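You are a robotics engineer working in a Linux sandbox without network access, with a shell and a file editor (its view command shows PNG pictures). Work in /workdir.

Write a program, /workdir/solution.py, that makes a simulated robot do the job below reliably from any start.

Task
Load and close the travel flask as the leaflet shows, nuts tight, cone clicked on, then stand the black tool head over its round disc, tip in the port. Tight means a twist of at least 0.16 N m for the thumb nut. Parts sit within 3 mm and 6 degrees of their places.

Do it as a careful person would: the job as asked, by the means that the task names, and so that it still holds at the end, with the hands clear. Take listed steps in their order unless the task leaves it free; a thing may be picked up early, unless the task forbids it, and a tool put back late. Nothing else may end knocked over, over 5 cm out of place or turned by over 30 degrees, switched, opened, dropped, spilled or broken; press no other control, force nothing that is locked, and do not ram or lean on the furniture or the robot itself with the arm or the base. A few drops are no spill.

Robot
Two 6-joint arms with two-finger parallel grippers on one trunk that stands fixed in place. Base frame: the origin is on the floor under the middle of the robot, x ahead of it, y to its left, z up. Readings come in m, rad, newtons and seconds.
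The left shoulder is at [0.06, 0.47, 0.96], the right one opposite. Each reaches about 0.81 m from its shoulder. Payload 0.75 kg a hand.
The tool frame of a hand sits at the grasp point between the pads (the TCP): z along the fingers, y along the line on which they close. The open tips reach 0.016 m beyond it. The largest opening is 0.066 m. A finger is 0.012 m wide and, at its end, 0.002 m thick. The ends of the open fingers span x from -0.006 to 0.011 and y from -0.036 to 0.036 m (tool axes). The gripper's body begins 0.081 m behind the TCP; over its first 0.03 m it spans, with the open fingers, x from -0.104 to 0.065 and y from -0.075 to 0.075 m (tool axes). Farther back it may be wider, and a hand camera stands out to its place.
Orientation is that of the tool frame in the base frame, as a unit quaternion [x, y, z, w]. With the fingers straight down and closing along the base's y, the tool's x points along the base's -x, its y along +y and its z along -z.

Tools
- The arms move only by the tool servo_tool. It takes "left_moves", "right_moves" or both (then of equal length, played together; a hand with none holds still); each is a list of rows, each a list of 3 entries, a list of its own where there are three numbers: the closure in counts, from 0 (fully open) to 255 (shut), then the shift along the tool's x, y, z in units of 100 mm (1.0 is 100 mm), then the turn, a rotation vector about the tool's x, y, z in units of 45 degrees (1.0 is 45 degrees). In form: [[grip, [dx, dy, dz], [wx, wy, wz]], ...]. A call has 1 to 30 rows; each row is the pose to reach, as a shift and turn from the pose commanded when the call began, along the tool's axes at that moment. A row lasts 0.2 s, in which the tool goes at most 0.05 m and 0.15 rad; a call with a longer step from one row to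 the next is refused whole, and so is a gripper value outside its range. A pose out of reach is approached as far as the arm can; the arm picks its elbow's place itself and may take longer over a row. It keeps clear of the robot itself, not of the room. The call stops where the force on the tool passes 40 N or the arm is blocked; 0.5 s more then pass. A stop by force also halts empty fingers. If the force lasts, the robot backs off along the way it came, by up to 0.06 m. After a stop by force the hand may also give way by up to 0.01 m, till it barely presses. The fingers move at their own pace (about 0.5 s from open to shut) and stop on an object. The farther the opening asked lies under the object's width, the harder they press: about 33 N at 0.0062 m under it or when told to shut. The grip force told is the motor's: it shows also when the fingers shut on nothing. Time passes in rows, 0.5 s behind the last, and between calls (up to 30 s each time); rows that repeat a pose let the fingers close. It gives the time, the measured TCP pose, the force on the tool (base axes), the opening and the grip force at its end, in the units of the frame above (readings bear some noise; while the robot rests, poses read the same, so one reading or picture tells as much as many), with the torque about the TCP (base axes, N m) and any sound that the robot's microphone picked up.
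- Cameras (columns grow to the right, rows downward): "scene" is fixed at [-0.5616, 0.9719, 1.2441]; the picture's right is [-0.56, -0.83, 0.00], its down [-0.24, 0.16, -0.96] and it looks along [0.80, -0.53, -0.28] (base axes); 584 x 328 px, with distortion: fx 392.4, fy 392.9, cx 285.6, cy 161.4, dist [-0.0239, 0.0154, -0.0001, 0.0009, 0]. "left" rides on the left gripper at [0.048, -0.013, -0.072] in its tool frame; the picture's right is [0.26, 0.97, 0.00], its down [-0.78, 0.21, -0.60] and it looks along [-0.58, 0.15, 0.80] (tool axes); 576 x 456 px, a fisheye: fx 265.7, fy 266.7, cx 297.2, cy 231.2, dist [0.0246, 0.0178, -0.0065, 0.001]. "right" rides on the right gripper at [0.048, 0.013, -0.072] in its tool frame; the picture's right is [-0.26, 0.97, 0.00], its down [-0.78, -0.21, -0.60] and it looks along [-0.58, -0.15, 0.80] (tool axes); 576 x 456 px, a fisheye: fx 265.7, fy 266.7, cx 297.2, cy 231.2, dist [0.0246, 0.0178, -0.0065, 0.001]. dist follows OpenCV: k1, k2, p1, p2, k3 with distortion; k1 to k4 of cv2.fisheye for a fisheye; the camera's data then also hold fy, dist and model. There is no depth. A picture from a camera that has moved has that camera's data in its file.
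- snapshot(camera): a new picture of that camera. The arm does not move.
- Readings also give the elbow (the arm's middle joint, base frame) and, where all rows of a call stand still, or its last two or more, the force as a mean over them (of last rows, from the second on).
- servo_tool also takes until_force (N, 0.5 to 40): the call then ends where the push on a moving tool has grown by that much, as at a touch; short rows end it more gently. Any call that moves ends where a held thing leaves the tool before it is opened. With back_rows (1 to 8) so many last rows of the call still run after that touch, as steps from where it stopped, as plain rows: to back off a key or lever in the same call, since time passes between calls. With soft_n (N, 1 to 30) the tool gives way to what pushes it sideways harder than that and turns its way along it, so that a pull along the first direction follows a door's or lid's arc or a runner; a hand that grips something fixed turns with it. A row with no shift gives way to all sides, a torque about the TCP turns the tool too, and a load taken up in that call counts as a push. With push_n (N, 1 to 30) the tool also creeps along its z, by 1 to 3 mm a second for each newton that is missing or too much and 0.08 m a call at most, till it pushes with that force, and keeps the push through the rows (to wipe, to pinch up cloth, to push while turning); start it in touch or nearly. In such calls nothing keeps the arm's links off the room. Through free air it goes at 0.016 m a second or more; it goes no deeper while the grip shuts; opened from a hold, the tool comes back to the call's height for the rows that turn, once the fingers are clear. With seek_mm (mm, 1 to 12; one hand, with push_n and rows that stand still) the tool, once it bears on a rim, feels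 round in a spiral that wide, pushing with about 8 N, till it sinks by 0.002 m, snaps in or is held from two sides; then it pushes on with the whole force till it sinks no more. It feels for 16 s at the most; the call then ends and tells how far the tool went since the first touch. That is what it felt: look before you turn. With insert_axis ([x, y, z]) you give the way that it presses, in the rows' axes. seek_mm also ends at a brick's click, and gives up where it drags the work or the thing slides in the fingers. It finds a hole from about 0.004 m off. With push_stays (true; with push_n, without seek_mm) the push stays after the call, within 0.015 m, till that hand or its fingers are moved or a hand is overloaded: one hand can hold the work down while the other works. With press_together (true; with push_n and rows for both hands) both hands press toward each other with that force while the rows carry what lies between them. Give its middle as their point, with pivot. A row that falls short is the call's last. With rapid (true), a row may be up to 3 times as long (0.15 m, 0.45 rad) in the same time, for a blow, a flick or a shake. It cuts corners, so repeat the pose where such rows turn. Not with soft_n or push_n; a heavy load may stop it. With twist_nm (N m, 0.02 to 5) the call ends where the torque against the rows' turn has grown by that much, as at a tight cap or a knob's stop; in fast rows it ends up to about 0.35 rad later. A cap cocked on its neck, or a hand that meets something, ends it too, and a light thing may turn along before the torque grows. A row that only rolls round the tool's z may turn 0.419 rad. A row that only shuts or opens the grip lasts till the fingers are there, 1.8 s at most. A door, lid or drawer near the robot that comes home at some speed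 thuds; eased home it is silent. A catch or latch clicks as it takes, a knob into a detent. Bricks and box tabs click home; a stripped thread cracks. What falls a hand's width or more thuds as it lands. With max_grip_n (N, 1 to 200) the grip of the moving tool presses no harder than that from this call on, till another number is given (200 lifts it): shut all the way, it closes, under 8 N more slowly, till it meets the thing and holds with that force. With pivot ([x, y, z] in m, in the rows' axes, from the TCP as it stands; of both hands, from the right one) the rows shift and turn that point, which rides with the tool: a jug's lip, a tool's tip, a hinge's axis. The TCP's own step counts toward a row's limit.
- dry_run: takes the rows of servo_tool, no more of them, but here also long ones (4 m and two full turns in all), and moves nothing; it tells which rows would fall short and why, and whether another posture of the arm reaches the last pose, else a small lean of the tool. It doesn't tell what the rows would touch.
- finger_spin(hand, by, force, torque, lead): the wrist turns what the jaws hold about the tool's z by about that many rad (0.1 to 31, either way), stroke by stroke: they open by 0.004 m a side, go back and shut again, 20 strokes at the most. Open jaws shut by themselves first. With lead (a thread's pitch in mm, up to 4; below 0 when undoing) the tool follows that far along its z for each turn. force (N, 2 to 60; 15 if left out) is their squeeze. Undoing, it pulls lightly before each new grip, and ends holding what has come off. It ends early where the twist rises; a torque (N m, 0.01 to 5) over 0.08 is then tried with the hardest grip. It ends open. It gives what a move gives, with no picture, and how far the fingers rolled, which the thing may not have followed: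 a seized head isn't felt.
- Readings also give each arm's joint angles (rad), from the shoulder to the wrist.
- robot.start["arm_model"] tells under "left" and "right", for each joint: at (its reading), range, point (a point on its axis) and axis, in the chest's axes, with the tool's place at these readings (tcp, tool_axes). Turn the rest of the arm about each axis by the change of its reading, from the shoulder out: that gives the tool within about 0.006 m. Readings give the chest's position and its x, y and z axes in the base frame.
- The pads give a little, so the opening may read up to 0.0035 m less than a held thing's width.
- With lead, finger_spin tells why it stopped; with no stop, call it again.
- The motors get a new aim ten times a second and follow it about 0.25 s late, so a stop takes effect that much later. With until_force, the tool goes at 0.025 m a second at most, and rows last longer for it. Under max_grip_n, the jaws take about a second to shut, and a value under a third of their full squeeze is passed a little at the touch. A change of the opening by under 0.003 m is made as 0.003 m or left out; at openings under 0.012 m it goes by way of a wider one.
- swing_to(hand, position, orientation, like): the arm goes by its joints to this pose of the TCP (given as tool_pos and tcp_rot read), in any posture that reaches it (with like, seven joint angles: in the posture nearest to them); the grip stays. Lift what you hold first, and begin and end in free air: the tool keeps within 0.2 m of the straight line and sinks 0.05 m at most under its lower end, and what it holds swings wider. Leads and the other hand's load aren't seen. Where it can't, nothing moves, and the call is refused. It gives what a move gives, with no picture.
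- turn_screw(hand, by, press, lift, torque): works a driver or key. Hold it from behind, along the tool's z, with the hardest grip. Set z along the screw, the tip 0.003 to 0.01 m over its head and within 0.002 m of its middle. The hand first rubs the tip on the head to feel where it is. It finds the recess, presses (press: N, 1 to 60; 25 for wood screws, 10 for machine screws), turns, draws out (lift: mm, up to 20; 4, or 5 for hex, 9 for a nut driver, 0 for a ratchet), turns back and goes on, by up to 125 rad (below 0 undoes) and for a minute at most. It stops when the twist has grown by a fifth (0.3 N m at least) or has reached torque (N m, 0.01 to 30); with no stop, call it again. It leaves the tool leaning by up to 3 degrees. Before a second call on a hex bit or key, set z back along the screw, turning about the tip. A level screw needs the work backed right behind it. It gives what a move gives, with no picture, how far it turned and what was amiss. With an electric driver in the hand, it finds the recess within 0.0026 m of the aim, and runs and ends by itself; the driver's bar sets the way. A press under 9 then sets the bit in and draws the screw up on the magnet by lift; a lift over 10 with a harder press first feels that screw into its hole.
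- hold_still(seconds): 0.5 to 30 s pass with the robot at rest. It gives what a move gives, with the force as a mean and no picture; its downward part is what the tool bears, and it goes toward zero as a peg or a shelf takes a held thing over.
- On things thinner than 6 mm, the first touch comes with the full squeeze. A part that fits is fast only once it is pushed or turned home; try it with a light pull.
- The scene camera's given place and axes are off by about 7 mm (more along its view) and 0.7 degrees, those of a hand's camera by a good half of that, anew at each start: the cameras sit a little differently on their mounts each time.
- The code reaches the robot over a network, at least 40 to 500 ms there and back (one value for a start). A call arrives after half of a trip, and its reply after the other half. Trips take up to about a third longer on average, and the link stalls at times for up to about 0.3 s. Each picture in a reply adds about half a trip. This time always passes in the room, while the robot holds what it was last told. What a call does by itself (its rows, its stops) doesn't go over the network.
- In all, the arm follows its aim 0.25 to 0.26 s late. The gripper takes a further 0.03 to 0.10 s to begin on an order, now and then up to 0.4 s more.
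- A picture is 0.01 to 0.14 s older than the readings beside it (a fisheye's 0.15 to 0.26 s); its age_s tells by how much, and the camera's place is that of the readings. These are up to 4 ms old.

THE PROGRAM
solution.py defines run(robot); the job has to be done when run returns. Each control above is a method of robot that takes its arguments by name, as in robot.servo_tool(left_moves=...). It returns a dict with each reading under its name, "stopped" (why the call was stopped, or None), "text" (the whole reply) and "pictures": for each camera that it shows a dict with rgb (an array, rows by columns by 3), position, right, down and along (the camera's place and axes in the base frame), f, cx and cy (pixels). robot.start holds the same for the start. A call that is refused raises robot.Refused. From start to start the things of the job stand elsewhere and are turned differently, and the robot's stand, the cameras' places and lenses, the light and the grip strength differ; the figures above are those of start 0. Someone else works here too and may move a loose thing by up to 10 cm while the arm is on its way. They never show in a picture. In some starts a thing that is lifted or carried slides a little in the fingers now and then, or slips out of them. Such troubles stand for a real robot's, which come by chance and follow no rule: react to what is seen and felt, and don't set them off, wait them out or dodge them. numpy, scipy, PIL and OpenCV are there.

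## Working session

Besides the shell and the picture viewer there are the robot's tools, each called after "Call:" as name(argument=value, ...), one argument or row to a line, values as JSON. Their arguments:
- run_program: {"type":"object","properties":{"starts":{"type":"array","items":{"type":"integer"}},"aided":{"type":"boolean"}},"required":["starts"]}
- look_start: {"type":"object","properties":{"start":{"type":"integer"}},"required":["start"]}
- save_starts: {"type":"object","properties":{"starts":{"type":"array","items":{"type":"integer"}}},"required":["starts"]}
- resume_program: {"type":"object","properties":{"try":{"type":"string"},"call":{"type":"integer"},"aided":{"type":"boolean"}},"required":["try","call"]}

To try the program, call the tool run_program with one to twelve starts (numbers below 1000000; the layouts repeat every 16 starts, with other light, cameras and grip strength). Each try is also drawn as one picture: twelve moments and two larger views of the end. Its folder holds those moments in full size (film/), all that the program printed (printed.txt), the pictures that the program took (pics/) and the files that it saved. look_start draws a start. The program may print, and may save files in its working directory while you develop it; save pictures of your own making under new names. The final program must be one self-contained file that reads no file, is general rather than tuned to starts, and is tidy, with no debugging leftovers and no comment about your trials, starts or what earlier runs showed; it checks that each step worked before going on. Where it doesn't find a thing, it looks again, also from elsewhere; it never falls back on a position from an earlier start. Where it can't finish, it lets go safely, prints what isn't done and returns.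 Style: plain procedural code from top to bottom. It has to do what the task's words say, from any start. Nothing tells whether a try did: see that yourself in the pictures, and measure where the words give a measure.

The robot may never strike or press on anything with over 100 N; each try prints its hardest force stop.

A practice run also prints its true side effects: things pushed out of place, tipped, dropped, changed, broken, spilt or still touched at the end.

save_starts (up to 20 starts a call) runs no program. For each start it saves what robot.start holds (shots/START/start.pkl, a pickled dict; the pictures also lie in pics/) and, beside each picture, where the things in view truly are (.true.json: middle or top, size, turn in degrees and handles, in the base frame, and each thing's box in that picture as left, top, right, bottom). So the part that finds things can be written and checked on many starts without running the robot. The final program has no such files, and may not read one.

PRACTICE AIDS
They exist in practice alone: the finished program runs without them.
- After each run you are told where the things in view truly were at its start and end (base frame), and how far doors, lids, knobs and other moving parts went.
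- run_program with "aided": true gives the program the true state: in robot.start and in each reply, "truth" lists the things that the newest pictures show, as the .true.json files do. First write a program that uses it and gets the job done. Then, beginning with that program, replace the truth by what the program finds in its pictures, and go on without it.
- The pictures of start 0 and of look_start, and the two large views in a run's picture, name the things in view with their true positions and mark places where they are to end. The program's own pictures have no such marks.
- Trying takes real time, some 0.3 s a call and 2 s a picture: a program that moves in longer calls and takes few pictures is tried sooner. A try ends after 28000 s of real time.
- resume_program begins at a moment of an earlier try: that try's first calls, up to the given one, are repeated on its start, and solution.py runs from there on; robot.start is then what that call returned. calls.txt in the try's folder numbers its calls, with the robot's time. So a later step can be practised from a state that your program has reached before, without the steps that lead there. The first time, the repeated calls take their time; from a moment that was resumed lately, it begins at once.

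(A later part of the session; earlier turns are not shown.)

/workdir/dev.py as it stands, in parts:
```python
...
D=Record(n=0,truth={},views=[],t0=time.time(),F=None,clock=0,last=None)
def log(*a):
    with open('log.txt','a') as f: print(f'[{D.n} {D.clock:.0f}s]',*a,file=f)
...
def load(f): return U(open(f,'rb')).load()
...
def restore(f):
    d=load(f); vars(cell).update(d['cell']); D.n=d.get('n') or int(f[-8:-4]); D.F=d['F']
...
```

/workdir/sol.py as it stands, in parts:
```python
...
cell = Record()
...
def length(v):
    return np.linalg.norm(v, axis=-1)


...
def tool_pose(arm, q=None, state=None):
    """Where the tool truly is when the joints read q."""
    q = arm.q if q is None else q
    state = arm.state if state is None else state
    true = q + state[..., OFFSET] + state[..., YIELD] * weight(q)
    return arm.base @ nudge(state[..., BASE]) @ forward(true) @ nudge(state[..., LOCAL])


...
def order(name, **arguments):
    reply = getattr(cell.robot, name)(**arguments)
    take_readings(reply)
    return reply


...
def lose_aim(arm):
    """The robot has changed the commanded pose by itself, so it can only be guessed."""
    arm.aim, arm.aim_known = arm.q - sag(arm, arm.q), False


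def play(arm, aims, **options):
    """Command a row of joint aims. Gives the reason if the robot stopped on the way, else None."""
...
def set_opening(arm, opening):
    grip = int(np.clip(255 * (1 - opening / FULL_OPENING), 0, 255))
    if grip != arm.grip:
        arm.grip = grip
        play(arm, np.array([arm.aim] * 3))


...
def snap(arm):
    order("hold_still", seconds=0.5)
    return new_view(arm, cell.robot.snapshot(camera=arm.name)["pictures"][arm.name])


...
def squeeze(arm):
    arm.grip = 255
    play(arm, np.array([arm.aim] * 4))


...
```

```bash
cd /workdir && cat src/h_looking.py src/i_handling.py src/j_job.py
```

```text
# ---------------------------------------------------------------- looking

def snap(arm):
    order("hold_still", seconds=0.5)
    return new_view(arm, cell.robot.snapshot(camera=arm.name)["pictures"][arm.name])


def look(arm):
    view = snap(arm)
    localise(view)
    balance_colours(view)
    return view


def viewpoint(arm, point, away, unlike=()):
    """A hand pose that shows a point from so far beyond the finger tips, and its cost."""
    poses = (shift(*point) @ ROUND[:, None] @ turn(Y, np.pi + np.arange(-50, 51, 10) * DEG)
             @ shift(0, 0, -away - FINGER_TIP)).reshape(-1, 4, 4)
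    cost, q = posture_cost(arm, poses)
    fine = np.isfinite(cost)
    if fine.any():
        cost[fine] += np.where(clearance(arm, q[fine], FULL_OPENING) > 14 * MM, 0, np.inf)
    cost += np.where(poses[:, 2, 3] > 75 * MM, 0.1 * length(q - arm.q), np.inf)
    eyes = (poses @ arm.mount)[:, :3, 3]
    for view in unlike:
        cost += 2 * ramp(length(eyes - view.camera[:3, 3]), 90 * MM, 0)
    return poses[cost.argmin()], cost.min()


def look_at(point, away, unlike=(), arms=None):
    """Look at a point with whichever free hand sees it best."""
    options = [(*viewpoint(arm, point, away, unlike), arm) for arm in arms or cell.arms if not arm.part]
    T, cost, arm = min(options, key=lambda option: option[1] + 0.3 * option[2].parked)
    if not np.isfinite(cost):
        return None
    travel(arm, T)
    set_opening(arm, FULL_OPENING)
    return look(arm)


def find_flask():
    """Find the flask roughly with the left hand's camera and set the frame of the work there."""
    arm = cell.arms[0]
    view = new_view(arm, cell.robot.start["pictures"][arm.name])
    for x, y in ((0.3, 0.15), (0.34, 0.3), (0.32, 0), (0.42, 0.15), (0, 0)):
        point, strength = spot_flask(view)
        if strength > 0.24:
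            for each in cell.arms:
                each.base = frame(position=each.shoulder - point)
            return
        if x:
            swing(arm, backward(shift(*([x, y, 1.07] - arm.shoulder)) @ turn(Y, 172 * DEG)))
            view = snap(arm)
    raise Trouble("the flask was not found")


def calibrate(arm):
    """Learn how a hand's camera sits, against the light board, and then where the arm stands."""
    views = []
    for attempt in range(4):
        travel(arm, viewpoint(arm, (0, (0.22 + 0.03 * attempt) * arm.side, 0), 0.16, views)[0])
        for opening in (30 * MM, FULL_OPENING):
            set_opening(arm, opening)
            views.append(snap(arm))
        if calibrate_mount(arm, views):
            flask = look_at((-0.03, (0.06 + 0.03 * attempt) * arm.side, 0.05), 0.16, arms=[arm])
            if flask and flask.support > 0.55 and localise(views[-1]):
                balance_colours(views[-1])
                return [flask, views[-1]]
        arm.state, arm.doubt, arm.looked_from = np.zeros(30), np.diag(DOUBT ** 2), None
    raise Trouble(f"the {arm.name} hand's camera does not find the board")


def believable(found):
    return found is not None and found.support > 0.45 and found.colour > 0.15 and found.score > 0.85


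def settle(part, views, found):
    """Fit a part on the bench again, moved along the line of sight till it rests there."""
    T, shape = found.pose, part.shape
    if T[2, 3] > 25 * MM:
        return found
    level = lean(T) < (10 if shape is NUT else 6) * DEG
    T = tipped(T, UP) if level else T
    sight = (T @ shape.middle - views[0].camera)[:3, 3]
    for _ in range(2):
        skin = apply(T, shape.skin)
        T = shift(*sight / -sight[2] * np.clip((skin[:, 2] - ground(skin)).min(), -5 * MM, 5 * MM)) @ T
    rested = fit_part(part, views, T, (1, 1, 0.2) if level else 0.5, (0.1, 0.1, 0.3) if level else (2, 2, 0.1))
    return rested if rested.score > found.score - 0.1 else found


def refit(part, views):
    """Fit a part near its known place, and tell whether it is still there."""
    views = [prospect(view, part) for view in views]
    found = fit_part(part, views, part.pose, 3, (part.shape.wobble / 2,) * 2 + (0.1,))
    found = settle(part, views, found)
    note("refit", part, found)
    if believable(found):
        part.pose = found.pose
    return believable(found)


def search(part, views=()):
    """Find a part that is not where it was: in the pictures at hand, then from place to place."""
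    near = [] if part.pose is None else [part.pose[:3, 3] * [1, 1, 0]]
    part.pose, views = None, list(views)
    for point in near + [(x, y, 0) for y in (-0.2, -0.36, 0.2, 0, -0.5) for x in (-0.08, 0.12)] + [None]:
        found = detect(part, views[-4:]) if views else None
        note("search", part, found)
        if believable(found):
            part.pose = found.pose
            return
        view = point is not None and look_at(point, 0.15, views)
        if view and view.localised:
            views.append(view)
    raise Trouble(f"the {part.name} was not found")


def turn_lid(views, T):
    """The lid's pose T turned so that its holes lie on dark spots; None if the pictures show no hole."""
    angles = np.arange(0, 180, 0.25) * DEG
    spots = np.vstack([circle(r * MM, LID_TOP, 8, y=y)[:, :3] for y in (-STUD_OFFSET, STUD_OFFSET) for r in (1.8, 5)])
    points, darkness = apply(T @ turn(Z, angles), spots), 0
    for view in views:
        pixels = project(view, points)
        shade = sample(view.image, pixels).mean(-1).reshape(-1, 2, 2, 8)
        seen = visible(view, points.reshape(-1, 3), view.others).reshape(-1, 2, 16).all(-1)
        darkness = darkness + (seen * np.maximum(shade[:, :, 1].min(-1) - shade[:, :, 0].mean(-1), 0)).sum(1)
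    return T @ turn(Z, (angles[darkness.argmax()] + np.pi / 2) % np.pi - np.pi / 2) if darkness.max() > 0.06 else None


def find_ring(view, colour):
    """The pose of the flask's ring of a colour; None if the picture does not show it."""
    seats = turn(Z, np.arange(180) * 2 * DEG) @ shift(RING_OFFSET, 0, FLOOR)
    points = apply(seats, circle(27.2 * MM, 7.2 * MM, 40)[:, :3])
    seen = visible(view, points.reshape(-1, 3), bodies()).reshape(points.shape[:2])
    match = (sample(likeness(view, colour), project(view, points)) * seen).sum(1) / (seen.sum(1) + 5)
    if match.max() < 0.35:
        return None
    ring = Record(shape=RING, colour=colour, pose=None)
    return fit_part(ring, [prospect(view, ring)], seats[match.argmax()], (1, 1, 0.1), 0.1).pose


def survey():
    """Look over the board with both hands and find all parts."""
    left, right = cell.arms
    views = calibrate(left)
    for part in cell.parts:
        if part.shape is PUCK:
            part.seat = find_ring(views[0], part.colour)
    views += calibrate(right)
    for point in ((0.15, -0.19, 0), (0.05, -0.36, 0), (-0.1, -0.38, 0), (-0.11, -0.24, 0)):
        views.append(look_at(point, 0.15, arms=[right]))
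    views = [view for view in views if view and view.localised]
    for part in cell.parts:
        found = detect(part, views)
        if believable(found):
            part.pose = found.pose
    return views
# ---------------------------------------------------------------- taking and placing

def squeeze(arm):
    arm.grip = 255
    play(arm, np.array([arm.aim] * 4))


def holds(arm, shape):
    return -5 * MM < arm.opening - shape.width < 3 * MM


def drop_from_hand(arm):
    """Note that a hand no longer holds its part."""
    part = arm.part
    part.pose, part.arm, arm.part = pose_of(part), None, None


def measure_in_hand(arm):
    """Look at the held part, and keep how it sits between the fingers."""
    part, view = arm.part, look(arm)
    tool, views = tool_pose(arm), [prospect(view, part)]
    found = fit_part(part, views, tool @ part.gripped, *part.shape.play)
    note("in hand", part, found)
    if found.support > 0.4:
        part.in_hand = inverse(tool) @ found.pose
    return view


def retreat(arm):
    glide(arm, tool_pose(arm) @ shift(z=-BACK_OFF), pace=FAST / 2)


def take(part, hop):
    """Grip a part as planned and lift it. Tells whether the hand has it."""
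    arm, shape, planned = hop.arm, part.shape, part.pose
    set_opening(arm, shape.opening)
    travel(arm, part.pose @ hop.grip @ shift(z=-BACK_OFF))
    for away in (14 * MM, 0):
        view = look(arm)
        if not refit(part, [view]):
            search(part, [view])
            return False
        T = part.pose @ hop.grip
        if length(gap(planned, part.pose) * [1, 1, 1, 0.04, 0.04, 0]) > 7 * MM:
            return False
        glide(arm, T @ shift(z=-away))
    steer(arm, T, 1.3 * MM, tries=2)
    note("grip", part, gap(T, tool_pose(arm)))
    squeeze(arm)
    if not holds(arm, shape):
        set_opening(arm, shape.opening)
        retreat(arm)
        return False
    part.in_hand = inverse(tool_pose(arm)) @ part.pose
    part.in_hand[Y, 3] = inverse(hop.grip)[Y, 3]
    if shape is not LID:
        part.in_hand = part.in_hand @ turn(Z, np.arctan2(-part.in_hand[Y, X], part.in_hand[Y, Y]))
    part.gripped, part.arm, arm.part = part.in_hand, arm, part
    glide(arm, shift(z=part.rise) @ tool_pose(arm))
    measure_in_hand(arm)
    return True


def hand_at(part, goal):
    """The turn of a goal pose at which the hand holds the part best."""
    poses = goal.pose @ part.shape.spins
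    cost = working_cost(part.arm, part, poses @ inverse(part.in_hand), goal.rise, least=-3 * MM)
    return poses[cost.argmin()] if np.isfinite(cost.min()) else None


def hover(part, place, height):
    """Bring a held part over its place, looking and correcting till it hangs there."""
    arm = part.arm
    for attempt in range(3):
        glide(arm, shift(z=height) @ place @ inverse(part.in_hand))
        measure_in_hand(arm)
        miss = (pose_of(part) - place)[:2, 3]
        note("hover", part, miss)
        if length(miss) < 1 * MM:
            break


def let_go(arm):
    shape = arm.part.shape
    drop_from_hand(arm)
    set_opening(arm, shape.opening)
    retreat(arm)


def height_over(part, place):
    return pose_of(part)[2, 3] - place[2, 3]


def sink(part, place, depth=1.5 * MM):
    """Lower a held part till it would lie so deep under its place."""
    glide(part.arm, shift(z=-depth) @ place @ inverse(part.in_hand), pace=CREEP)
    note("sunk", part, gap(place, pose_of(part)))
    note("force", part, part.arm.force / 1000)


def feel_for_hole(arm, force, width=4):
    play(arm, np.array([arm.aim] * 3), push_n=force, seek_mm=width, insert_axis=(-tool_pose(arm)[2, :3]).tolist())


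def insert(part, place, depth):
    """Lower a held part into a seat that is so deep. Tells whether it went home."""
    hover(part, place, depth + 3 * MM)
    sink(part, place)
    if height_over(part, place) > 2 * MM:
        feel_for_hole(part.arm, 8)
        note("sought", part, gap(place, pose_of(part)))
    return height_over(part, place) < 2 * MM


def carry(part, goal):
    """Take a held part to above a goal. Gives the turn of the goal that suits the hand."""
    place = hand_at(part, goal)
    travel(part.arm, shift(z=goal.rise) @ place @ inverse(part.in_hand))
    measure_in_hand(part.arm)
    return place


def fetch(part, goal):
    """Get a part into a hand that can bring it to its goal, setting it down between grips if need be."""
    for _ in range(10):
        if part.pose is None:
            search(part)
        hop = plan(part, goal)
        if hop is None:
            raise Trouble(f"no hand can bring the {part.name} to its place")
        note("plan", part, f"{hop.arm.name} last {hop.last} cost {hop.cost:.2f} to {hop.place[:3, 3] * 1000} lean {180 - lean(part.pose @ hop.grip) / DEG:.0f}")
        if not take(part, hop):
            continue
        if hop.last:
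            return carry(part, goal)
        place = carry(part, Record(pose=hop.place, rise=30 * MM))
        glide(hop.arm, shift(z=5 * MM) @ place @ inverse(part.in_hand))
        sink(part, place)
        let_go(hop.arm)
    raise Trouble(f"the {part.name} could not be gripped")
# ---------------------------------------------------------------- the job

def set_up(robot):
    cell.robot = robot
    cell.arms = [new_arm("left", 1), new_arm("right", -1)]
    cell.parts = [Record(name=name, shape=shape, colour=colour, pose=None, arm=None, rise=30 * MM) for name, shape, colour in (
        ("lid", LID, "white"), ("disc", DISC, "white"), ("teal puck", PUCK, "teal"), ("purple puck", PUCK, "purple"),
        ("orange puck", PUCK, "orange"), ("tool head", TOOL, "black"), ("cone", CONE, "black"),
        ("first nut", NUT, "brass"), ("second nut", NUT, "brass"))]
    take_readings(robot.start)
    for arm in cell.arms:
        lose_aim(arm)
```

```bash
cd /workdir && cat dev.py exp.py ed.py L show.py build.py solution.py; ls runs
```

```text
"""dev wrapper: logging, overlays, checkpoints"""
import sys,os,pickle,time,importlib,traceback,copy
sys.path.insert(0,'/workdir')
import numpy as np, cv2
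cv2.setNumThreads(1)
import sol
from sol import *
np.set_printoptions(precision=1,suppress=True,linewidth=200)
NAMES={'teal mini puck':'teal puck','purple mini puck':'purple puck','orange mini puck':'orange puck','small ring lid':'lid','small round disc':'disc','port cone':'cone','thumb nut':'nut','tool head':'tool head'}
D=Record(n=0,truth={},views=[],t0=time.time(),F=None,clock=0,last=None)
def log(*a):
    with open('log.txt','a') as f: print(f'[{D.n} {D.clock:.0f}s]',*a,file=f)
class Wrap:
    def __init__(s,r): s.r=r; s.start=r.start; s.Refused=r.Refused; s.note(r.start)
    def note(s,r):
        if r.get('truth'):
            for k in {t['name'] for t in r['truth']}: D.truth[k]=[t for t in r['truth'] if t['name']==k]
            if 'travel flask' in D.truth and D.F is None: D.F=np.r_[D.truth['travel flask'][0]['centre'][:2],.808]
        D.clock=r.get('clock',D.clock)
    def __getattr__(s,k):
        f=getattr(s.r,k)
        def g(**a):
            D.n+=1; r=f(**a); s.note(r); D.last=r if k!='snapshot' else D.last
            extra=[l for l in r['text'].split('\n') if not l.startswith(('clock','left_','right_','chest','head pan','left joints allow','right joints allow'))]
            if k!='snapshot' and (r['stopped'] or extra): log('  !',k,r['stopped'],'|',' '.join(extra)[:400])
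            return r
        return g
def truth_of(part,T=None):
    c=((pose_of(part) if T is None else T)@part.shape.middle)[:3,3]; o=[t for k,ts in D.truth.items() if k in NAMES and part.name.endswith(NAMES[k]) for t in ts]
    if not o or D.F is None: return ''
    t=min(o,key=lambda t:length(t['centre']-D.F-c)); return f"true-est {(t['centre']-D.F-c)*1e3} tilt {t['tilt']}"
def describe(T): return f'{T[:3,3]*1e3} lean {lean(T)/DEG:.1f} az {np.arctan2(T[1,2],T[0,2])/DEG:.0f}'
def draw(view,curves,s=1.0,cols=((0,255,0),(0,0,255),(255,0,255),(0,255,255))):
    im=cv2.resize(np.ascontiguousarray(view.rgb[...,::-1]),None,fx=s,fy=s,interpolation=cv2.INTER_CUBIC)
    cs,_=cv2.findContours(view.free,cv2.RETR_LIST,cv2.CHAIN_APPROX_NONE); cv2.drawContours(im,[(c*s).astype(int) for c in cs],-1,(255,0,0),1)
    for k,c in enumerate(curves):
        for u in project(view,c[:,:3]):
            if abs(u).max()<2000: cv2.circle(im,(int(((u[0]+.5)*s-.5)*16),int(((u[1]+.5)*s-.5)*16)),11,cols[min(k,len(cols)-1)],-1,cv2.LINE_AA,4)
    return im
def overlay(view,s=1.0):
    B=bodies(); cs=[LANDMARKS[visible(view,LANDMARKS[:,:3],B)]]; c=[np.zeros((0,6))]
    for sh,T in B[3:]:
        o=outline(sh,T,view.camera[:3,3]); c.append(o[visible(view,o[:,:3],[b for b in B if b[1] is not T])])
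    return draw(view,cs+[np.vstack(c)],s)
def slim(v): return Record(**{k:x for k,x in vars(v).items() if k not in('image','hsv','glare','like','open','others','free','arm')},hand=v.arm.name)
def state():
    return copy.deepcopy({k:v for k,v in vars(cell).items() if k!='robot'} ,{id(s):s for s in SHAPES.values()})
SHAPES=dict(PUCK=PUCK,NUT=NUT,CONE=CONE,DISC=DISC,LID=LID,TOOL=TOOL)
class P(pickle.Pickler):
    def persistent_id(s,o):
        for k,x in SHAPES.items():
            if o is x: return k
class U(pickle.Unpickler):
    def persistent_load(s,k): return SHAPES[k]
def dump(o,f): P(open(f,'wb')).dump(o)
def load(f): return U(open(f,'rb')).load()
def checkpoint(tag=''):
    os.makedirs('ck',exist_ok=True); dump(dict(cell=state(),n=D.n,F=D.F),f'ck/{D.n}.pkl'); log('== checkpoint',D.n,tag)
def restore(f):
    d=load(f); vars(cell).update(d['cell']); D.n=d.get('n') or int(f[-8:-4]); D.F=d['F']
def revive(f):
    """load a saved look: restores the cell as it was and gives the view"""
    d=load(f); vars(cell).update(d['cell']); v=d['view']; v.arm=[a for a in cell.arms if a.name==v.hand][0]; v.truth=d['truth']; v.F=d['F']
    v.image=cv2.GaussianBlur(np.sqrt(v.rgb.astype(np.float32)/255),(0,0),0.7); v.free=np.ones(v.rgb.shape[:2],np.uint8); mask_fingers(v); balance_colours(v); return v
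def hook():
    if hasattr(sol,'_hooked'): return
    sol._hooked=True; bc=sol.balance_colours
    def balance(view):
        bc(view); view.n=D.n
        if cell.__dict__.get('robot') is not None:
            os.makedirs('lk',exist_ok=True); dump(dict(cell=state(),view=slim(view),truth=D.truth,F=D.F),f'lk/{D.n:04d}.pkl')
            if view.localised and view.support<.55: log('  look: weak localisation',round(view.support,2))
    sol.balance_colours=balance
    mv=sol.move
    def move(arm,vias,*a,**k):
        q0=arm.q.copy(); known=arm.aim_known; r=mv(arm,vias,*a,**k)
        with open('moves.pkl','ab') as f: pickle.dump(dict(n=D.n,arm=arm.name,path=np.vstack([q0,vias]),q=arm.q,aim=arm.aim,known=known and arm.aim_known,part=arm.part and arm.part.name,pace=(a+(k.get('pace'),))[0],force=arm.force),f)
        return r
    sol.move=move
def run(robot):
    import exp; importlib.reload(exp); hook(); D.n=0; D.truth={}; D.F=None; w=Wrap(robot); cell.robot=w; t=time.process_time()
    try: exp.run(w)
    except Exception: log(traceback.format_exc()); print(traceback.format_exc()[-200:])
    print('calls',D.n,'clock',D.clock,'cpu',round(time.process_time()-t))
def _note(what,part=None,x=None):
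    t=''
    if isinstance(x,Record): t=f'{describe(x.pose)} sup {x.support:.2f} col {x.colour:.2f} n {x.count}'+(f' chg {gap(pose_of(part),x.pose)*[1e3,1e3,1e3,57,57,57]}' if part.pose is not None else '')
    elif isinstance(x,np.ndarray): t=str(x*[1e3,1e3,1e3,57,57,57][:len(x)])
    elif x is not None: t=str(x)
    if what in('refit','in hand'): t+=' | '+truth_of(part,x.pose)
    log(what,part.name if part else '',t)
sol.note=_note
from dev import *
def tr(): 
    t=min(D.truth['thumb nut'],key=lambda t:length(t['centre']-D.F-[0,.083,.11])); return (np.array(t['centre'])-D.F)*1e3,t['yaw'],t['foot_top_z'][0],D.truth['travel flask'][0]['yaw']
def run(robot):
    restore('/workdir/runs/016_start0/lk/0321.pkl'); cell.robot=robot
    arm=cell.arms[0]
    seat=shift(0,STUD_OFFSET,101*MM); g=NUT.grips[PITCHES==0][0]
    A=np.arange(720,0,-5)*DEG; T=seat@turn(Z,A)@g; q=joints_for(arm,T); i=np.argmin(q[:72,5]); idx=np.arange(i+2,i+68)
    move(arm,[joints_for(arm,T[idx[0]])],FAST); look(arm); steer(arm,T[idx[0]],.8*MM); log(describe(tool_pose(arm))); squeeze(arm); checkpoint()
    for k in range(22):
        d=.5 if k<6 else .12; r=np.eye(6)[5]
        s=play(arm,arm.aim+r*np.r_[np.linspace(0,d,6)[1:],d,d][:,None]); look(arm)
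        log(k,s,f'roll {arm.q[5]:.3f} lag {1e3*(arm.aim[5]-arm.q[5]):.0f} tz {D.last.get("left_ft_torque")}',arm.force,arm.opening,tr(),tool_pose(arm)[:3,3]*1e3)
        if s: break
def sub(f,a,b,n=1):
    f=f if '.' in f else [g for g in __import__('glob').glob('/workdir/src/*.py') if g.split('/')[-1].startswith(f)][0]
    s=open(f).read(); assert a in s,(f,a); open(f,'w').write(s.replace(a,b,n))
def cut(f,a,b,new):
    """replace from marker a up to (not including) marker b (None = end)"""
    f=f if '.' in f else [g for g in __import__('glob').glob('/workdir/src/*.py') if g.split('/')[-1].startswith(f)][0]
    s=open(f).read(); i=s.index(a); j=s.index(b,i+1) if b else len(s); open(f,'w').write(s[:i]+new+s[j:])
#!/bin/bash
# tail of the newest run's log
d=$(ls -d runs/*${2}* | tail -1); grep -v '^    ' $d/log.txt | tail -${1:-30} | sed -e 's/  */ /g' -e 's/\[ /[/g' -e 's/^\[\([0-9]*\) [0-9]*s\]/\1/' | cut -c1-${3:-200}
"""python3 show.py run_dir [numbers..] : overlay montage of saved looks"""
from dev import *
import glob
from mont import mont
d=sys.argv[1]; fs=sorted(glob.glob(f'runs/{d}/lk/*.pkl')); a=[x for x in sys.argv[2:] if x.isdigit()]; o=dict(x.split('=') for x in sys.argv[2:] if '=' in x)
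if a: fs=[f for f in fs if int(f[-8:-4]) in map(int,a)]
s=float(o.get('s',.75)); ims=[]
for f in fs:
    v=revive(f); im=overlay(v,s) if o.get('raw','0')=='0' else cv2.resize(np.ascontiguousarray(v.rgb[...,::-1]),None,fx=s,fy=s,interpolation=cv2.INTER_CUBIC)
    if 'c' in o: x0,y0,x1,y1=[int(float(k)*s) for k in o['c'].split(',')]; im=im[y0:y1,x0:x1].copy()
    cv2.putText(im,f[-8:-4],(4,16),0,.5,(0,255,255),1); ims.append(im)
n=int(o.get('n',4)); ims+=[ims[0]*0]*(-len(ims)%n)
cv2.imwrite('v/a.jpg',np.vstack([np.hstack(ims[k:k+n]) for k in range(0,len(ims),n)]),[1,90])
import glob
open('/workdir/sol.py','w').write('\n\n'.join(open(f).read().rstrip('\n')+'\n' for f in sorted(glob.glob('/workdir/src/*.py'))))
import sys; sys.path.insert(0,'/workdir')
from dev import run
002_start2
004_start3
005_start12
005_start9
006_start3
007_start0
007_start1
008_start0
008_start1
008_start2
008_start3
009_start0
010_start0
011_start0
012_start2
013_start0
014_start0
015_start0
016_start0
017_start0
```

View /workdir/start0/pics/000_scene.png

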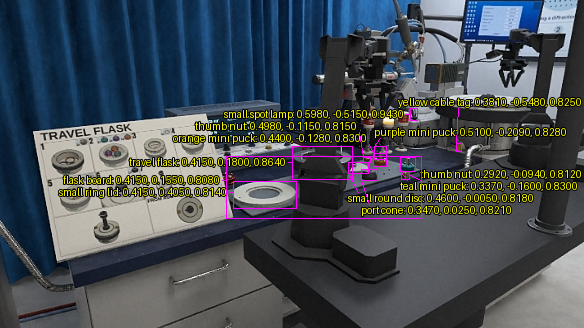

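```bash
cd /workdir && cat runs/017_start0/log.txt | sed -e 's/  */ /g' | cut -c1-260 | tail -28; ls runs/017_start0; ls runs/017_start0/film | head -20; ls start0 start0/pics; python3 -c "
import json,glob
for f in glob.glob('shots/0/pics/*scene.true.json'):
    for t in json.load(open(f)) if isinstance(json.load(open(f)),list) else [json.load(open(f))]: print(str(t)[:1500])
" | head -20 | cut -c1-400
```

```text
[328 680s] [ -0.2 82.3 121.1] lean 179.8 az 1
[329 681s] == checkpoint 329 
[332 684s] 0 None roll -2.407 lag 6 tz [0.05, 0.01, 0.05] [-0.2 -0.6 5.5] 0.0223 (array([ 0., 83., 108.]), -129.0, 0.908, -90.0) [ 0.1 82.8 120.8]
[335 687s] 1 None roll -1.906 lag 5 tz [0.06, -0.05, 0.11] [-0.3 -0.6 5.1] 0.0223 (array([ 0., 83., 108.]), -158.0, 0.908, -90.0) [ -0.4 82.8 121.1]
[338 690s] 2 None roll -1.405 lag 4 tz [0.01, -0.02, 0.09] [-0.1 -0.5 5.6] 0.0223 (array([ 0., 83., 108.]), 174.0, 0.908, -90.0) [ -0.6 83.2 120.5]
[341 694s] 3 None roll -0.904 lag 3 tz [0.05, -0.12, 0.09] [-0.5 -0.2 3.2] 0.0223 (array([ 0., 83., 108.]), 145.0, 0.908, -90.0) [ -1. 83.4 120.3]
[344 697s] 4 None roll -0.405 lag 4 tz [-0.02, -0.11, 0.11] [-2.9 1.1 1.8] 0.0223 (array([ 0., 83., 108.]), 116.0, 0.908, -90.0) [ -1.1 83.6 120.4]
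[347 700s] 5 None roll 0.093 lag 6 tz [-0.09, -0.03, 0.08] [-2.4 1.7 3.8] 0.0223 (array([ 0., 83., 108.]), 88.0, 0.908, -90.0) [ -1.4 83.3 120.7]
[350 703s] 6 None roll 0.211 lag 8 tz [-0.05, -0.08, 0.07] [-2.3 1.3 3.9] 0.0223 (array([ 0., 83., 108.]), 81.0, 0.908, -90.0) [ -1.5 83.3 120.3]
[353 706s] 7 None roll 0.337 lag 2 tz [-0.1, -0.02, 0.11] [-2.5 1.4 4. ] 0.0223 (array([ 0., 83., 108.]), 74.0, 0.908, -90.0) [ -1.4 83.4 120.1]
[356 709s] 8 None roll 0.452 lag 7 tz [-0.03, -0.03, 0.06] [ 0.4 -0.2 3.1] 0.0223 (array([ 0., 83., 108.]), 67.0, 0.908, -90.0) [ -1.3 83.4 120. ]
[359 712s] 9 None roll 0.574 lag 5 tz [-0.05, -0.03, 0.07] [ 0.5 -0.6 3.2] 0.0223 (array([ 0., 83., 108.]), 60.0, 0.908, -90.0) [ -1.3 83.5 119.9]
[362 716s] 10 None roll 0.691 lag 8 tz [-0.07, -0.13, 0.09] [-2.4 0.8 2.2] 0.0223 (array([ 0., 83., 107.]), 54.0, 0.908, -90.0) [ -1.2 83.5 119.9]
[365 719s] 11 None roll 0.812 lag 7 tz [-0.05, -0.05, 0.08] [-2.5 1.5 4.2] 0.0223 (array([ 0., 83., 107.]), 47.0, 0.908, -90.0) [ -1.1 83.6 120. ]
[368 722s] 12 None roll 0.930 lag 9 tz [-0.03, -0.04, 0.14] [-2.4 1.3 4.2] 0.0223 (array([ 0., 83., 107.]), 40.0, 0.908, -90.0) [ -1. 83.7 120. ]
[371 725s] 13 None roll 1.054 lag 5 tz [-0.05, -0.1, 0.08] [-2.4 0.8 2. ] 0.0223 (array([ 0., 83., 107.]), 33.0, 0.908, -90.0) [ -0.9 83.7 120. ]
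[374 728s] 14 None roll 1.173 lag 6 tz [-0.05, -0.06, 0.14] [-2.4 1.2 2.2] 0.0223 (array([ 0., 83., 107.]), 26.0, 0.908, -90.0) [ -0.7 83.8 120. ]
[377 731s] 15 None roll 1.292 lag 7 tz [0.0, 0.0, 0.16] [ 0.7 -0.3 3.3] 0.0223 (array([ 0., 83., 107.]), 19.0, 0.908, -90.0) [ -0.5 83.7 119.9]
[380 734s] 16 None roll 1.415 lag 4 tz [0.04, -0.06, 0.18] [ 0.5 -0.9 3.1] 0.0223 (array([ 0., 83., 107.]), 13.0, 0.908, -90.0) [ -0.3 83.8 119.9]
[383 738s] 17 None roll 1.532 lag 7 tz [0.07, 0.06, 0.2] [ 0.8 -0.3 3.3] 0.0227 (array([ 0., 83., 107.]), 10.0, 0.908, -90.0) [ 0.2 84.3 119.9]
[386 741s] 18 None roll 1.653 lag 6 tz [-0.01, 0.03, 0.2] [1.2 0.1 3. ] 0.0223 (array([ 0., 83., 107.]), 9.0, 0.908, -90.0) [ 1.2 85.2 119.9]
[389 744s] 19 None roll 1.772 lag 7 tz [0.04, 0.12, 0.2] [1.7 0.1 5.3] 0.0223 (array([ 0., 83., 107.]), 9.0, 0.908, -90.0) [ 2.5 85.9 119.8]
[392 747s] 20 None roll 1.890 lag 9 tz [-0.28, -0.28, 0.16] [-0.2 1.9 -0. ] 0.0216 (array([ 0., 83., 107.]), 9.0, 0.908, -90.0) [ 3.9 86.8 119.9]
[395 750s] 21 None roll 2.016 lag 3 tz [0.17, -0.09, 0.14] [ 4.1 -0.7 2.5] 0.0209 (array([ -1., 83., 107.]), 9.0, 0.908, -90.0) [ 5.4 87.1 119.9]
calls.txt
ck
film
film.png
lk
log.txt
moves.pkl
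pics
printed.txt
solution.py
00_428s.png
01_453s.png
02_478s.png
03_508s.png
04_540s.png
05_572s.png
06_604s.png
07_638s.png
08_676s.png
09_711s.png
10_749s.png
11_750s.png
start0:
pics

start0/pics:
000_left.json
000_left.png
000_right.json
000_right.png
000_scene.json
000_scene.png
{'time_s': 0.0, 'things': [{'name': 'orange mini puck', 'centre': [0.44, -0.128, 0.83], 'size': [0.05, 0.05, 0.044], 'yaw': -180.0, 'tilt': 0, 'foot_top_z': [0.808, 0.852], 'box': [373, 153, 386, 166]}, {'name': 'purple mini puck', 'centre': [0.51, -0.209, 0.828], 'size': [0.05, 0.05, 0.044], 'yaw': 44.0, 'tilt': 18, 'foot_top_z': [0.796, 0.86], 'box': [374, 146, 386, 159]}, {'name': 'teal mini pu
```

```bash
cd /workdir && cat > exp.py <<'EOF'
from dev import *
def tr(): 
    t=min(D.truth['thumb nut'],key=lambda t:length(t['centre']-D.F-[0,.083,.11])); return (np.array(t['centre'])-D.F)*1e3,t['yaw'],D.truth['travel flask'][0]['yaw']
def roll(arm,d,step=.1,**o):
    n=int(abs(d)/step)+1; r=np.eye(6)[5]
    return play(arm,arm.aim+r*np.r_[np.linspace(0,d,n+1)[1:],d,d][:,None],**o)
def tell(tag,arm,s=None):
    tz=D.last.get("left_ft_torque"); snap(arm); log(tag,s,f'roll {arm.q[5]:.3f} tz {tz}',arm.force,arm.opening,tr(),tool_pose(arm)[:3,3]*1e3)
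def run(robot):
    restore('/workdir/runs/017_start0/ck/329.pkl'); cell.robot=robot
    arm=cell.arms[0]
    roll(arm,3.4); tell('run',arm)
    for t in (.03,.05,.07,.09,.11,.13,.15):
        s=roll(arm,1.2,.04,twist_nm=t); tell(f'twist {t}',arm,s)
        if not s: break
        s=roll(arm,0.5-arm.q[5]); tell('  back',arm,s)
    set_opening(arm,.036)
    for k in range(4):
        roll(arm,.3); log('free',D.last.get("left_ft_torque"))
    for k in range(4):
        roll(arm,-.3); log('free back',D.last.get("left_ft_torque"))
EOF
python3 build.py
```

```text
(no output)
```

Call:
resume_program(
  try="017_start0",
  call=329,
  aided=true,
)

```text
start 0: the program ran to its end; ended at 794 s after 55 calls; force stops 0; side effects: none; picture: runs/018_start0/film.png
truly, at the start (base frame, m): orange mini puck middle [0.44, -0.128, 0.83], turned -180.0 degrees; purple mini puck middle [0.51, -0.209, 0.828], turned 44.0 degrees; teal mini puck middle [0.337, -0.16, 0.83], turned -90.0 degrees; small ring lid middle [0.415, 0.405, 0.814], turned -90.0 degrees; small round disc middle [0.46, -0.005, 0.818], turned -90.0 degrees; tool head middle [0.605, -0.004, 0.825], turned 147.0 degrees; thumb nut middle [0.292, -0.094, 0.812], turned 88.0 degrees; thumb nut middle [0.498, -0.115, 0.815], turned -50.0 degrees; port cone middle [0.347, 0.025, 0.821], turned -90.0 degrees; travel flask middle [0.415, 0.18, 0.864], turned -90.0 degrees; flask board middle [0.415, 0.155, 0.808], turned -90.0 degrees; yellow cable tag middle [0.381, -0.548, 0.825], turned to 0.0 degrees (shut -70.0, open 70.0); small spot lamp middle [0.598, -0.515, 0.943], turned -90.0 degrees
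truly, at the end (base frame, m): orange mini puck middle [0.451, 0.179, 0.866], turned -88.0 degrees; small ring lid middle [0.415, 0.179, 0.902], turned -90.0 degrees; small round disc middle [0.46, -0.005, 0.818], turned -90.0 degrees; tool head middle [0.605, -0.004, 0.825], turned 147.0 degrees; thumb nut middle [0.292, -0.094, 0.812], turned 88.0 degrees; thumb nut middle [0.415, 0.263, 0.916], turned 65.0 degrees; port cone middle [0.347, 0.025, 0.821], turned -90.0 degrees; travel flask middle [0.415, 0.18, 0.864], turned -90.0 degrees; flask board middle [0.415, 0.155, 0.808], turned -90.0 degrees; white sample pin middle [0.59, 0.434, 0.831], turned -90.0 degrees; red sample pin middle [0.61, 0.419, 0.831], turned -90.0 degrees; yellow sample pin middle [0.598, 0.457, 0.831], turned -90.0 degrees; red sample puck middle [0.61, 0.44, 0.812], turned -90.0 degrees; blue sample pin middle [0.63, 0.434, 0.831], turned -90.0 degrees; green sample pin middle [0.622, 0.457, 0.831], turned -90.0 degrees; left shutter button middle [0.738, 0.28, 0.863], slid to -0.0 (shut 0.0, open 0.003)
truly, parts that move: yellow cable tag turns from -70 (shut) to 70 (open) degrees: 0 at the start, 0 to 0 on the way, 0 at the end; left shutter button slides from 0 (shut) to 3 (open) mm: -0 at the start, -0 to -0 on the way, -0 at the end; right shutter button slides from 0 (shut) to 3 (open) mm: -0 at the start, -0 to -0 on the way, -0 at the end
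calls 384 clock 793.6 cpu 0
```

```bash
cd /workdir && ./L 45 "" 230
```

```text
333 run None roll 0.492 tz [-0.07, -0.22, 0.1] [-2.9 1.1 1.8] 0.0223 (array([0., 83., 108.]), 65.0, -90.0) [-1.1 84.1 120.4]
334 ! servo_tool stopped in row 18 (left hand): the torque grew by the amount asked; the commanded pose is now the measured one | stopped in row 18 (left hand): the torque grew by the amount asked; the commanded pose is now the me
336 twist 0.03 stopped in row 18 (left hand): the torque grew by the amount asked; the commanded pose is now the measured one roll 1.141 tz [0.11, 0.02, -0.18] [3. -1.6 2.9] 0.0223 (array([0., 83., 107.]), 28.0, -90.0) [-0.5 84.5 
339 back None roll 0.501 tz [0.15, 0.17, -0.06] [2.8 -1.5 3. ] 0.0223 (array([0., 83., 108.]), 64.0, -90.0) [-1. 84.2 120.4]
340 ! servo_tool stopped in row 14 (left hand): the torque grew by the amount asked; the commanded pose is now the measured one | stopped in row 14 (left hand): the torque grew by the amount asked; the commanded pose is now the me
342 twist 0.05 stopped in row 14 (left hand): the torque grew by the amount asked; the commanded pose is now the measured one roll 1.005 tz [0.08, 0.23, -0.07] [3.4 -1.6 2.4] 0.0223 (array([0., 83., 107.]), 35.0, -90.0) [-0.7 84.4
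345 back None roll 0.501 tz [0.02, 0.27, -0.11] [0.6 -0.1 3.1] 0.0223 (array([0., 83., 108.]), 64.0, -90.0) [-1. 84.1 120.4]
346 ! servo_tool stopped in row 17 (left hand): the torque grew by the amount asked; the commanded pose is now the measured one | stopped in row 17 (left hand): the torque grew by the amount asked; the commanded pose is now the me
348 twist 0.07 stopped in row 17 (left hand): the torque grew by the amount asked; the commanded pose is now the measured one roll 1.100 tz [0.12, 0.26, -0.11] [3.1 -1.6 2.7] 0.0223 (array([0., 83., 107.]), 30.0, -90.0) [-0.5 84.5
351 back None roll 0.503 tz [0.03, 0.17, -0.14] [0.2 -0.1 1.5] 0.0223 (array([0., 83., 108.]), 64.0, -90.0) [-0.9 84.3 120.4]
352 ! servo_tool stopped in row 18 (left hand): the torque grew by the amount asked; the commanded pose is now the measured one | stopped in row 18 (left hand): the torque grew by the amount asked; the commanded pose is now the me
354 twist 0.09 stopped in row 18 (left hand): the torque grew by the amount asked; the commanded pose is now the measured one roll 1.152 tz [0.1, 0.28, -0.09] [3.3 -1.7 2.6] 0.0223 (array([0., 83., 107.]), 27.0, -90.0) [-0.5 84.6 
357 back None roll 0.503 tz [0.05, 0.22, -0.13] [3.3 -1.5 3.1] 0.0223 (array([0., 83., 108.]), 64.0, -90.0) [-1. 84.2 120.3]
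358 ! servo_tool stopped in row 20 (left hand): the torque grew by the amount asked; the commanded pose is now the measured one | stopped in row 20 (left hand): the torque grew by the amount asked; the commanded pose is now the me
360 twist 0.11 stopped in row 20 (left hand): the torque grew by the amount asked; the commanded pose is now the measured one roll 1.218 tz [0.09, 0.29, -0.16] [3.4 -1.5 2.5] 0.0223 (array([0., 83., 107.]), 23.0, -90.0) [-0.5 84.6
363 back None roll 0.490 tz [0.04, 0.26, -0.1] [0.8 0. 3.3] 0.0223 (array([0., 83., 108.]), 65.0, -90.0) [-0.9 84.1 120.3]
364 ! servo_tool stopped in row 21 (left hand): the torque grew by the amount asked; the commanded pose is now the measured one | stopped in row 21 (left hand): the torque grew by the amount asked; the commanded pose is now the me
366 twist 0.13 stopped in row 21 (left hand): the torque grew by the amount asked; the commanded pose is now the measured one roll 1.253 tz [0.12, 0.17, -0.15] [3. -1.2 2.4] 0.0223 (array([0., 83., 107.]), 21.0, -90.0) [-0.1 84.4 
369 back None roll 0.504 tz [0.08, 0.07, -0.08] [0.5 -0.2 1.8] 0.0223 (array([0., 83., 108.]), 64.0, -90.0) [-0.7 84.1 120.3]
370 ! servo_tool stopped in row 22 (left hand): the torque grew by the amount asked; the commanded pose is now the measured one | stopped in row 22 (left hand): the torque grew by the amount asked; the commanded pose is now the me
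372 twist 0.15 stopped in row 22 (left hand): the torque grew by the amount asked; the commanded pose is now the measured one roll 1.299 tz [0.08, 0.28, -0.12] [3.1 -1.4 2.8] 0.0223 (array([0., 83., 107.]), 19.0, -90.0) [-0.1 84.4
375 back None roll 0.497 tz [0.08, 0.13, -0.06] [0.8 -0.4 1.9] 0.0223 (array([0., 83., 108.]), 65.0, -90.0) [-0.7 84.1 120.4]
377 free [-0.02, -0.05, 0.07]
378 free [0.08, 0.06, 0.08]
379 free [0.07, 0.02, 0.0]
380 free [0.0, -0.07, 0.06]
381 free back [-0.05, -0.04, -0.07]
382 free back [-0.04, -0.02, -0.07]
383 free back [-0.05, -0.04, -0.04]
384 free back [0.01, 0.07, -0.07]
```

```bash
cd /workdir && cat > exp.py <<'EOF'
from dev import *
def tr(): 
    t=min(D.truth['thumb nut'],key=lambda t:length(t['centre']-D.F-[0,.083,.11])); return (np.array(t['centre'])-D.F)*1e3,t['yaw'],D.truth['travel flask'][0]['yaw']
def roll(arm,d,step=.1,**o):
    n=int(abs(d)/step)+1; r=np.eye(6)[5]
    return play(arm,arm.aim+r*np.r_[np.linspace(0,d,n+1)[1:],d,d][:,None],**o)
def tell(tag,arm,s=None):
    tz=D.last.get("left_ft_torque"); snap(arm); log(tag,(s or '')[:20],f'roll {arm.q[5]:.3f} tz {tz}',arm.force,arm.opening,tr(),tool_pose(arm)[:3,3]*1e3)
def run(robot):
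    restore('/workdir/runs/017_start0/ck/329.pkl'); cell.robot=robot
    arm=cell.arms[0]
    roll(arm,3.4); tell('run',arm)
    for t in (.12,.16,.2,.3):
        r=order('finger_spin',hand='left',by=1.5,torque=t,lead=.8); lose_aim(arm); tell(f'spin {t}',arm)
        squeeze(arm); roll(arm,-.8); tell('  back',arm)
EOF
python3 build.py
```

```text
(no output)
```

Call:
resume_program(
  try="017_start0",
  call=329,
  aided=true,
)

```text
start 0: the program ran to its end; ended at 861 s after 32 calls; force stops 0; side effects: dw nut1 is still touched; picture: runs/019_start0/film.png
truly, at the start (base frame, m): orange mini puck middle [0.44, -0.128, 0.83], turned -180.0 degrees; purple mini puck middle [0.51, -0.209, 0.828], turned 44.0 degrees; teal mini puck middle [0.337, -0.16, 0.83], turned -90.0 degrees; small ring lid middle [0.415, 0.405, 0.814], turned -90.0 degrees; small round disc middle [0.46, -0.005, 0.818], turned -90.0 degrees; tool head middle [0.605, -0.004, 0.825], turned 147.0 degrees; thumb nut middle [0.292, -0.094, 0.812], turned 88.0 degrees; thumb nut middle [0.498, -0.115, 0.815], turned -50.0 degrees; port cone middle [0.347, 0.025, 0.821], turned -90.0 degrees; travel flask middle [0.415, 0.18, 0.864], turned -90.0 degrees; flask board middle [0.415, 0.155, 0.808], turned -90.0 degrees; yellow cable tag middle [0.381, -0.548, 0.825], turned to 0.0 degrees (shut -70.0, open 70.0); small spot lamp middle [0.598, -0.515, 0.943], turned -90.0 degrees
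truly, at the end (base frame, m): orange mini puck middle [0.451, 0.18, 0.866], turned -88.0 degrees; small ring lid middle [0.415, 0.18, 0.902], turned -90.0 degrees; small round disc middle [0.46, -0.005, 0.818], turned -90.0 degrees; tool head middle [0.605, -0.004, 0.825], turned 147.0 degrees; thumb nut middle [0.292, -0.094, 0.812], turned 88.0 degrees; thumb nut middle [0.415, 0.263, 0.916], turned 65.0 degrees; port cone middle [0.347, 0.025, 0.821], turned -90.0 degrees; travel flask middle [0.415, 0.18, 0.864], turned -90.0 degrees; flask board middle [0.415, 0.155, 0.808], turned -90.0 degrees; white sample pin middle [0.59, 0.434, 0.831], turned -90.0 degrees; red sample pin middle [0.61, 0.419, 0.831], turned -90.0 degrees; red sample puck middle [0.61, 0.44, 0.812], turned -90.0 degrees; blue sample pin middle [0.63, 0.434, 0.831], turned -90.0 degrees; left shutter button middle [0.738, 0.28, 0.863], slid to -0.0 (shut 0.0, open 0.003); right shutter button middle [0.738, 0.19, 0.863], slid to -0.0 (shut 0.0, open 0.003); right shutter lamp middle [0.549, -0.376, 0.885], turned -90.0 degrees
truly, parts that move: yellow cable tag turns from -70 (shut) to 70 (open) degrees: 0 at the start, 0 to 0 on the way, 0 at the end; left shutter button slides from 0 (shut) to 3 (open) mm: -0 at the start, -0 to -0 on the way, -0 at the end; right shutter button slides from 0 (shut) to 3 (open) mm: -0 at the start, -0 to -0 on the way, -0 at the end
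calls 361 clock 861.3 cpu 0
```

```bash
cd /workdir && ./L 45 "" 430
```

```text
333 run roll 0.492 tz [-0.07, -0.22, 0.1] [-2.9 1.1 1.8] 0.0223 (array([0., 83., 108.]), 65.0, -90.0) [-1.1 84.1 120.4]
334 ! finger_spin the twist at the wrist rose to the torque asked for | fingers rolled: 0.977 strokes: 2 stopped: the twist at the wrist rose to the torque asked for
336 spin 0.12 roll 0.689 tz [-0.01, -0.11, -0.05] [-2.1 1.3 -0.5] 0.0562 (array([0., 83., 107.]), 24.0, -90.0) [-0.1 81.6 120.8]
340 back roll -0.108 tz [-0.28, -0.09, -0.11] [-1.5 2.1 -0.2] 0.0227 (array([0., 83., 108.]), 70.0, -90.0) [1.3 82.2 120.8]
341 ! finger_spin the arm has no room for the strokes | fingers rolled: 0.506 strokes: 3 stopped: the arm has no room for the strokes
343 spin 0.16 roll 1.377 tz [0.08, 0.01, 0.17] [-0.1 0.4 1.8] 0.023 (array([1., 83., 107.]), 27.0, -90.0) [0.4 82.3 118.3]
347 back roll 0.583 tz [-0.04, 0.1, -0.08] [0.7 0.2 -0.9] 0.0227 (array([1., 83., 108.]), 72.0, -90.0) [1.3 81.9 118.5]
348 ! finger_spin the twist at the wrist rose to the torque asked for | fingers rolled: 0.908 strokes: 2 stopped: the twist at the wrist rose to the torque asked for
350 spin 0.2 roll 0.857 tz [0.09, 0.05, 0.02] [0.3 -0.2 0.4] 0.0659 (array([1., 83., 107.]), 25.0, -90.0) [1.4 79.3 121.8]
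354 back roll 0.061 tz [-0.2, 0.12, -0.08] [2.3 0.4 -0.1] 0.0223 (array([1., 83., 108.]), 70.0, -90.0) [4.3 80.9 121.8]
355 ! finger_spin None | fingers rolled: 1.501 strokes: 2
357 spin 0.3 roll 1.552 tz [0.07, 0.04, 0.02] [1.9 -2.1 0.2] 0.0364 (array([1., 83., 107.]), 20.0, -90.0) [-2.3 77.9 120.8]
361 back roll 0.761 tz [-0.1, -0.01, -0.16] [5.2 -2.8 -0.4] 0.0227 (array([0., 83., 108.]), 65.0, -90.0) [1.4 77.5 120.9]
```

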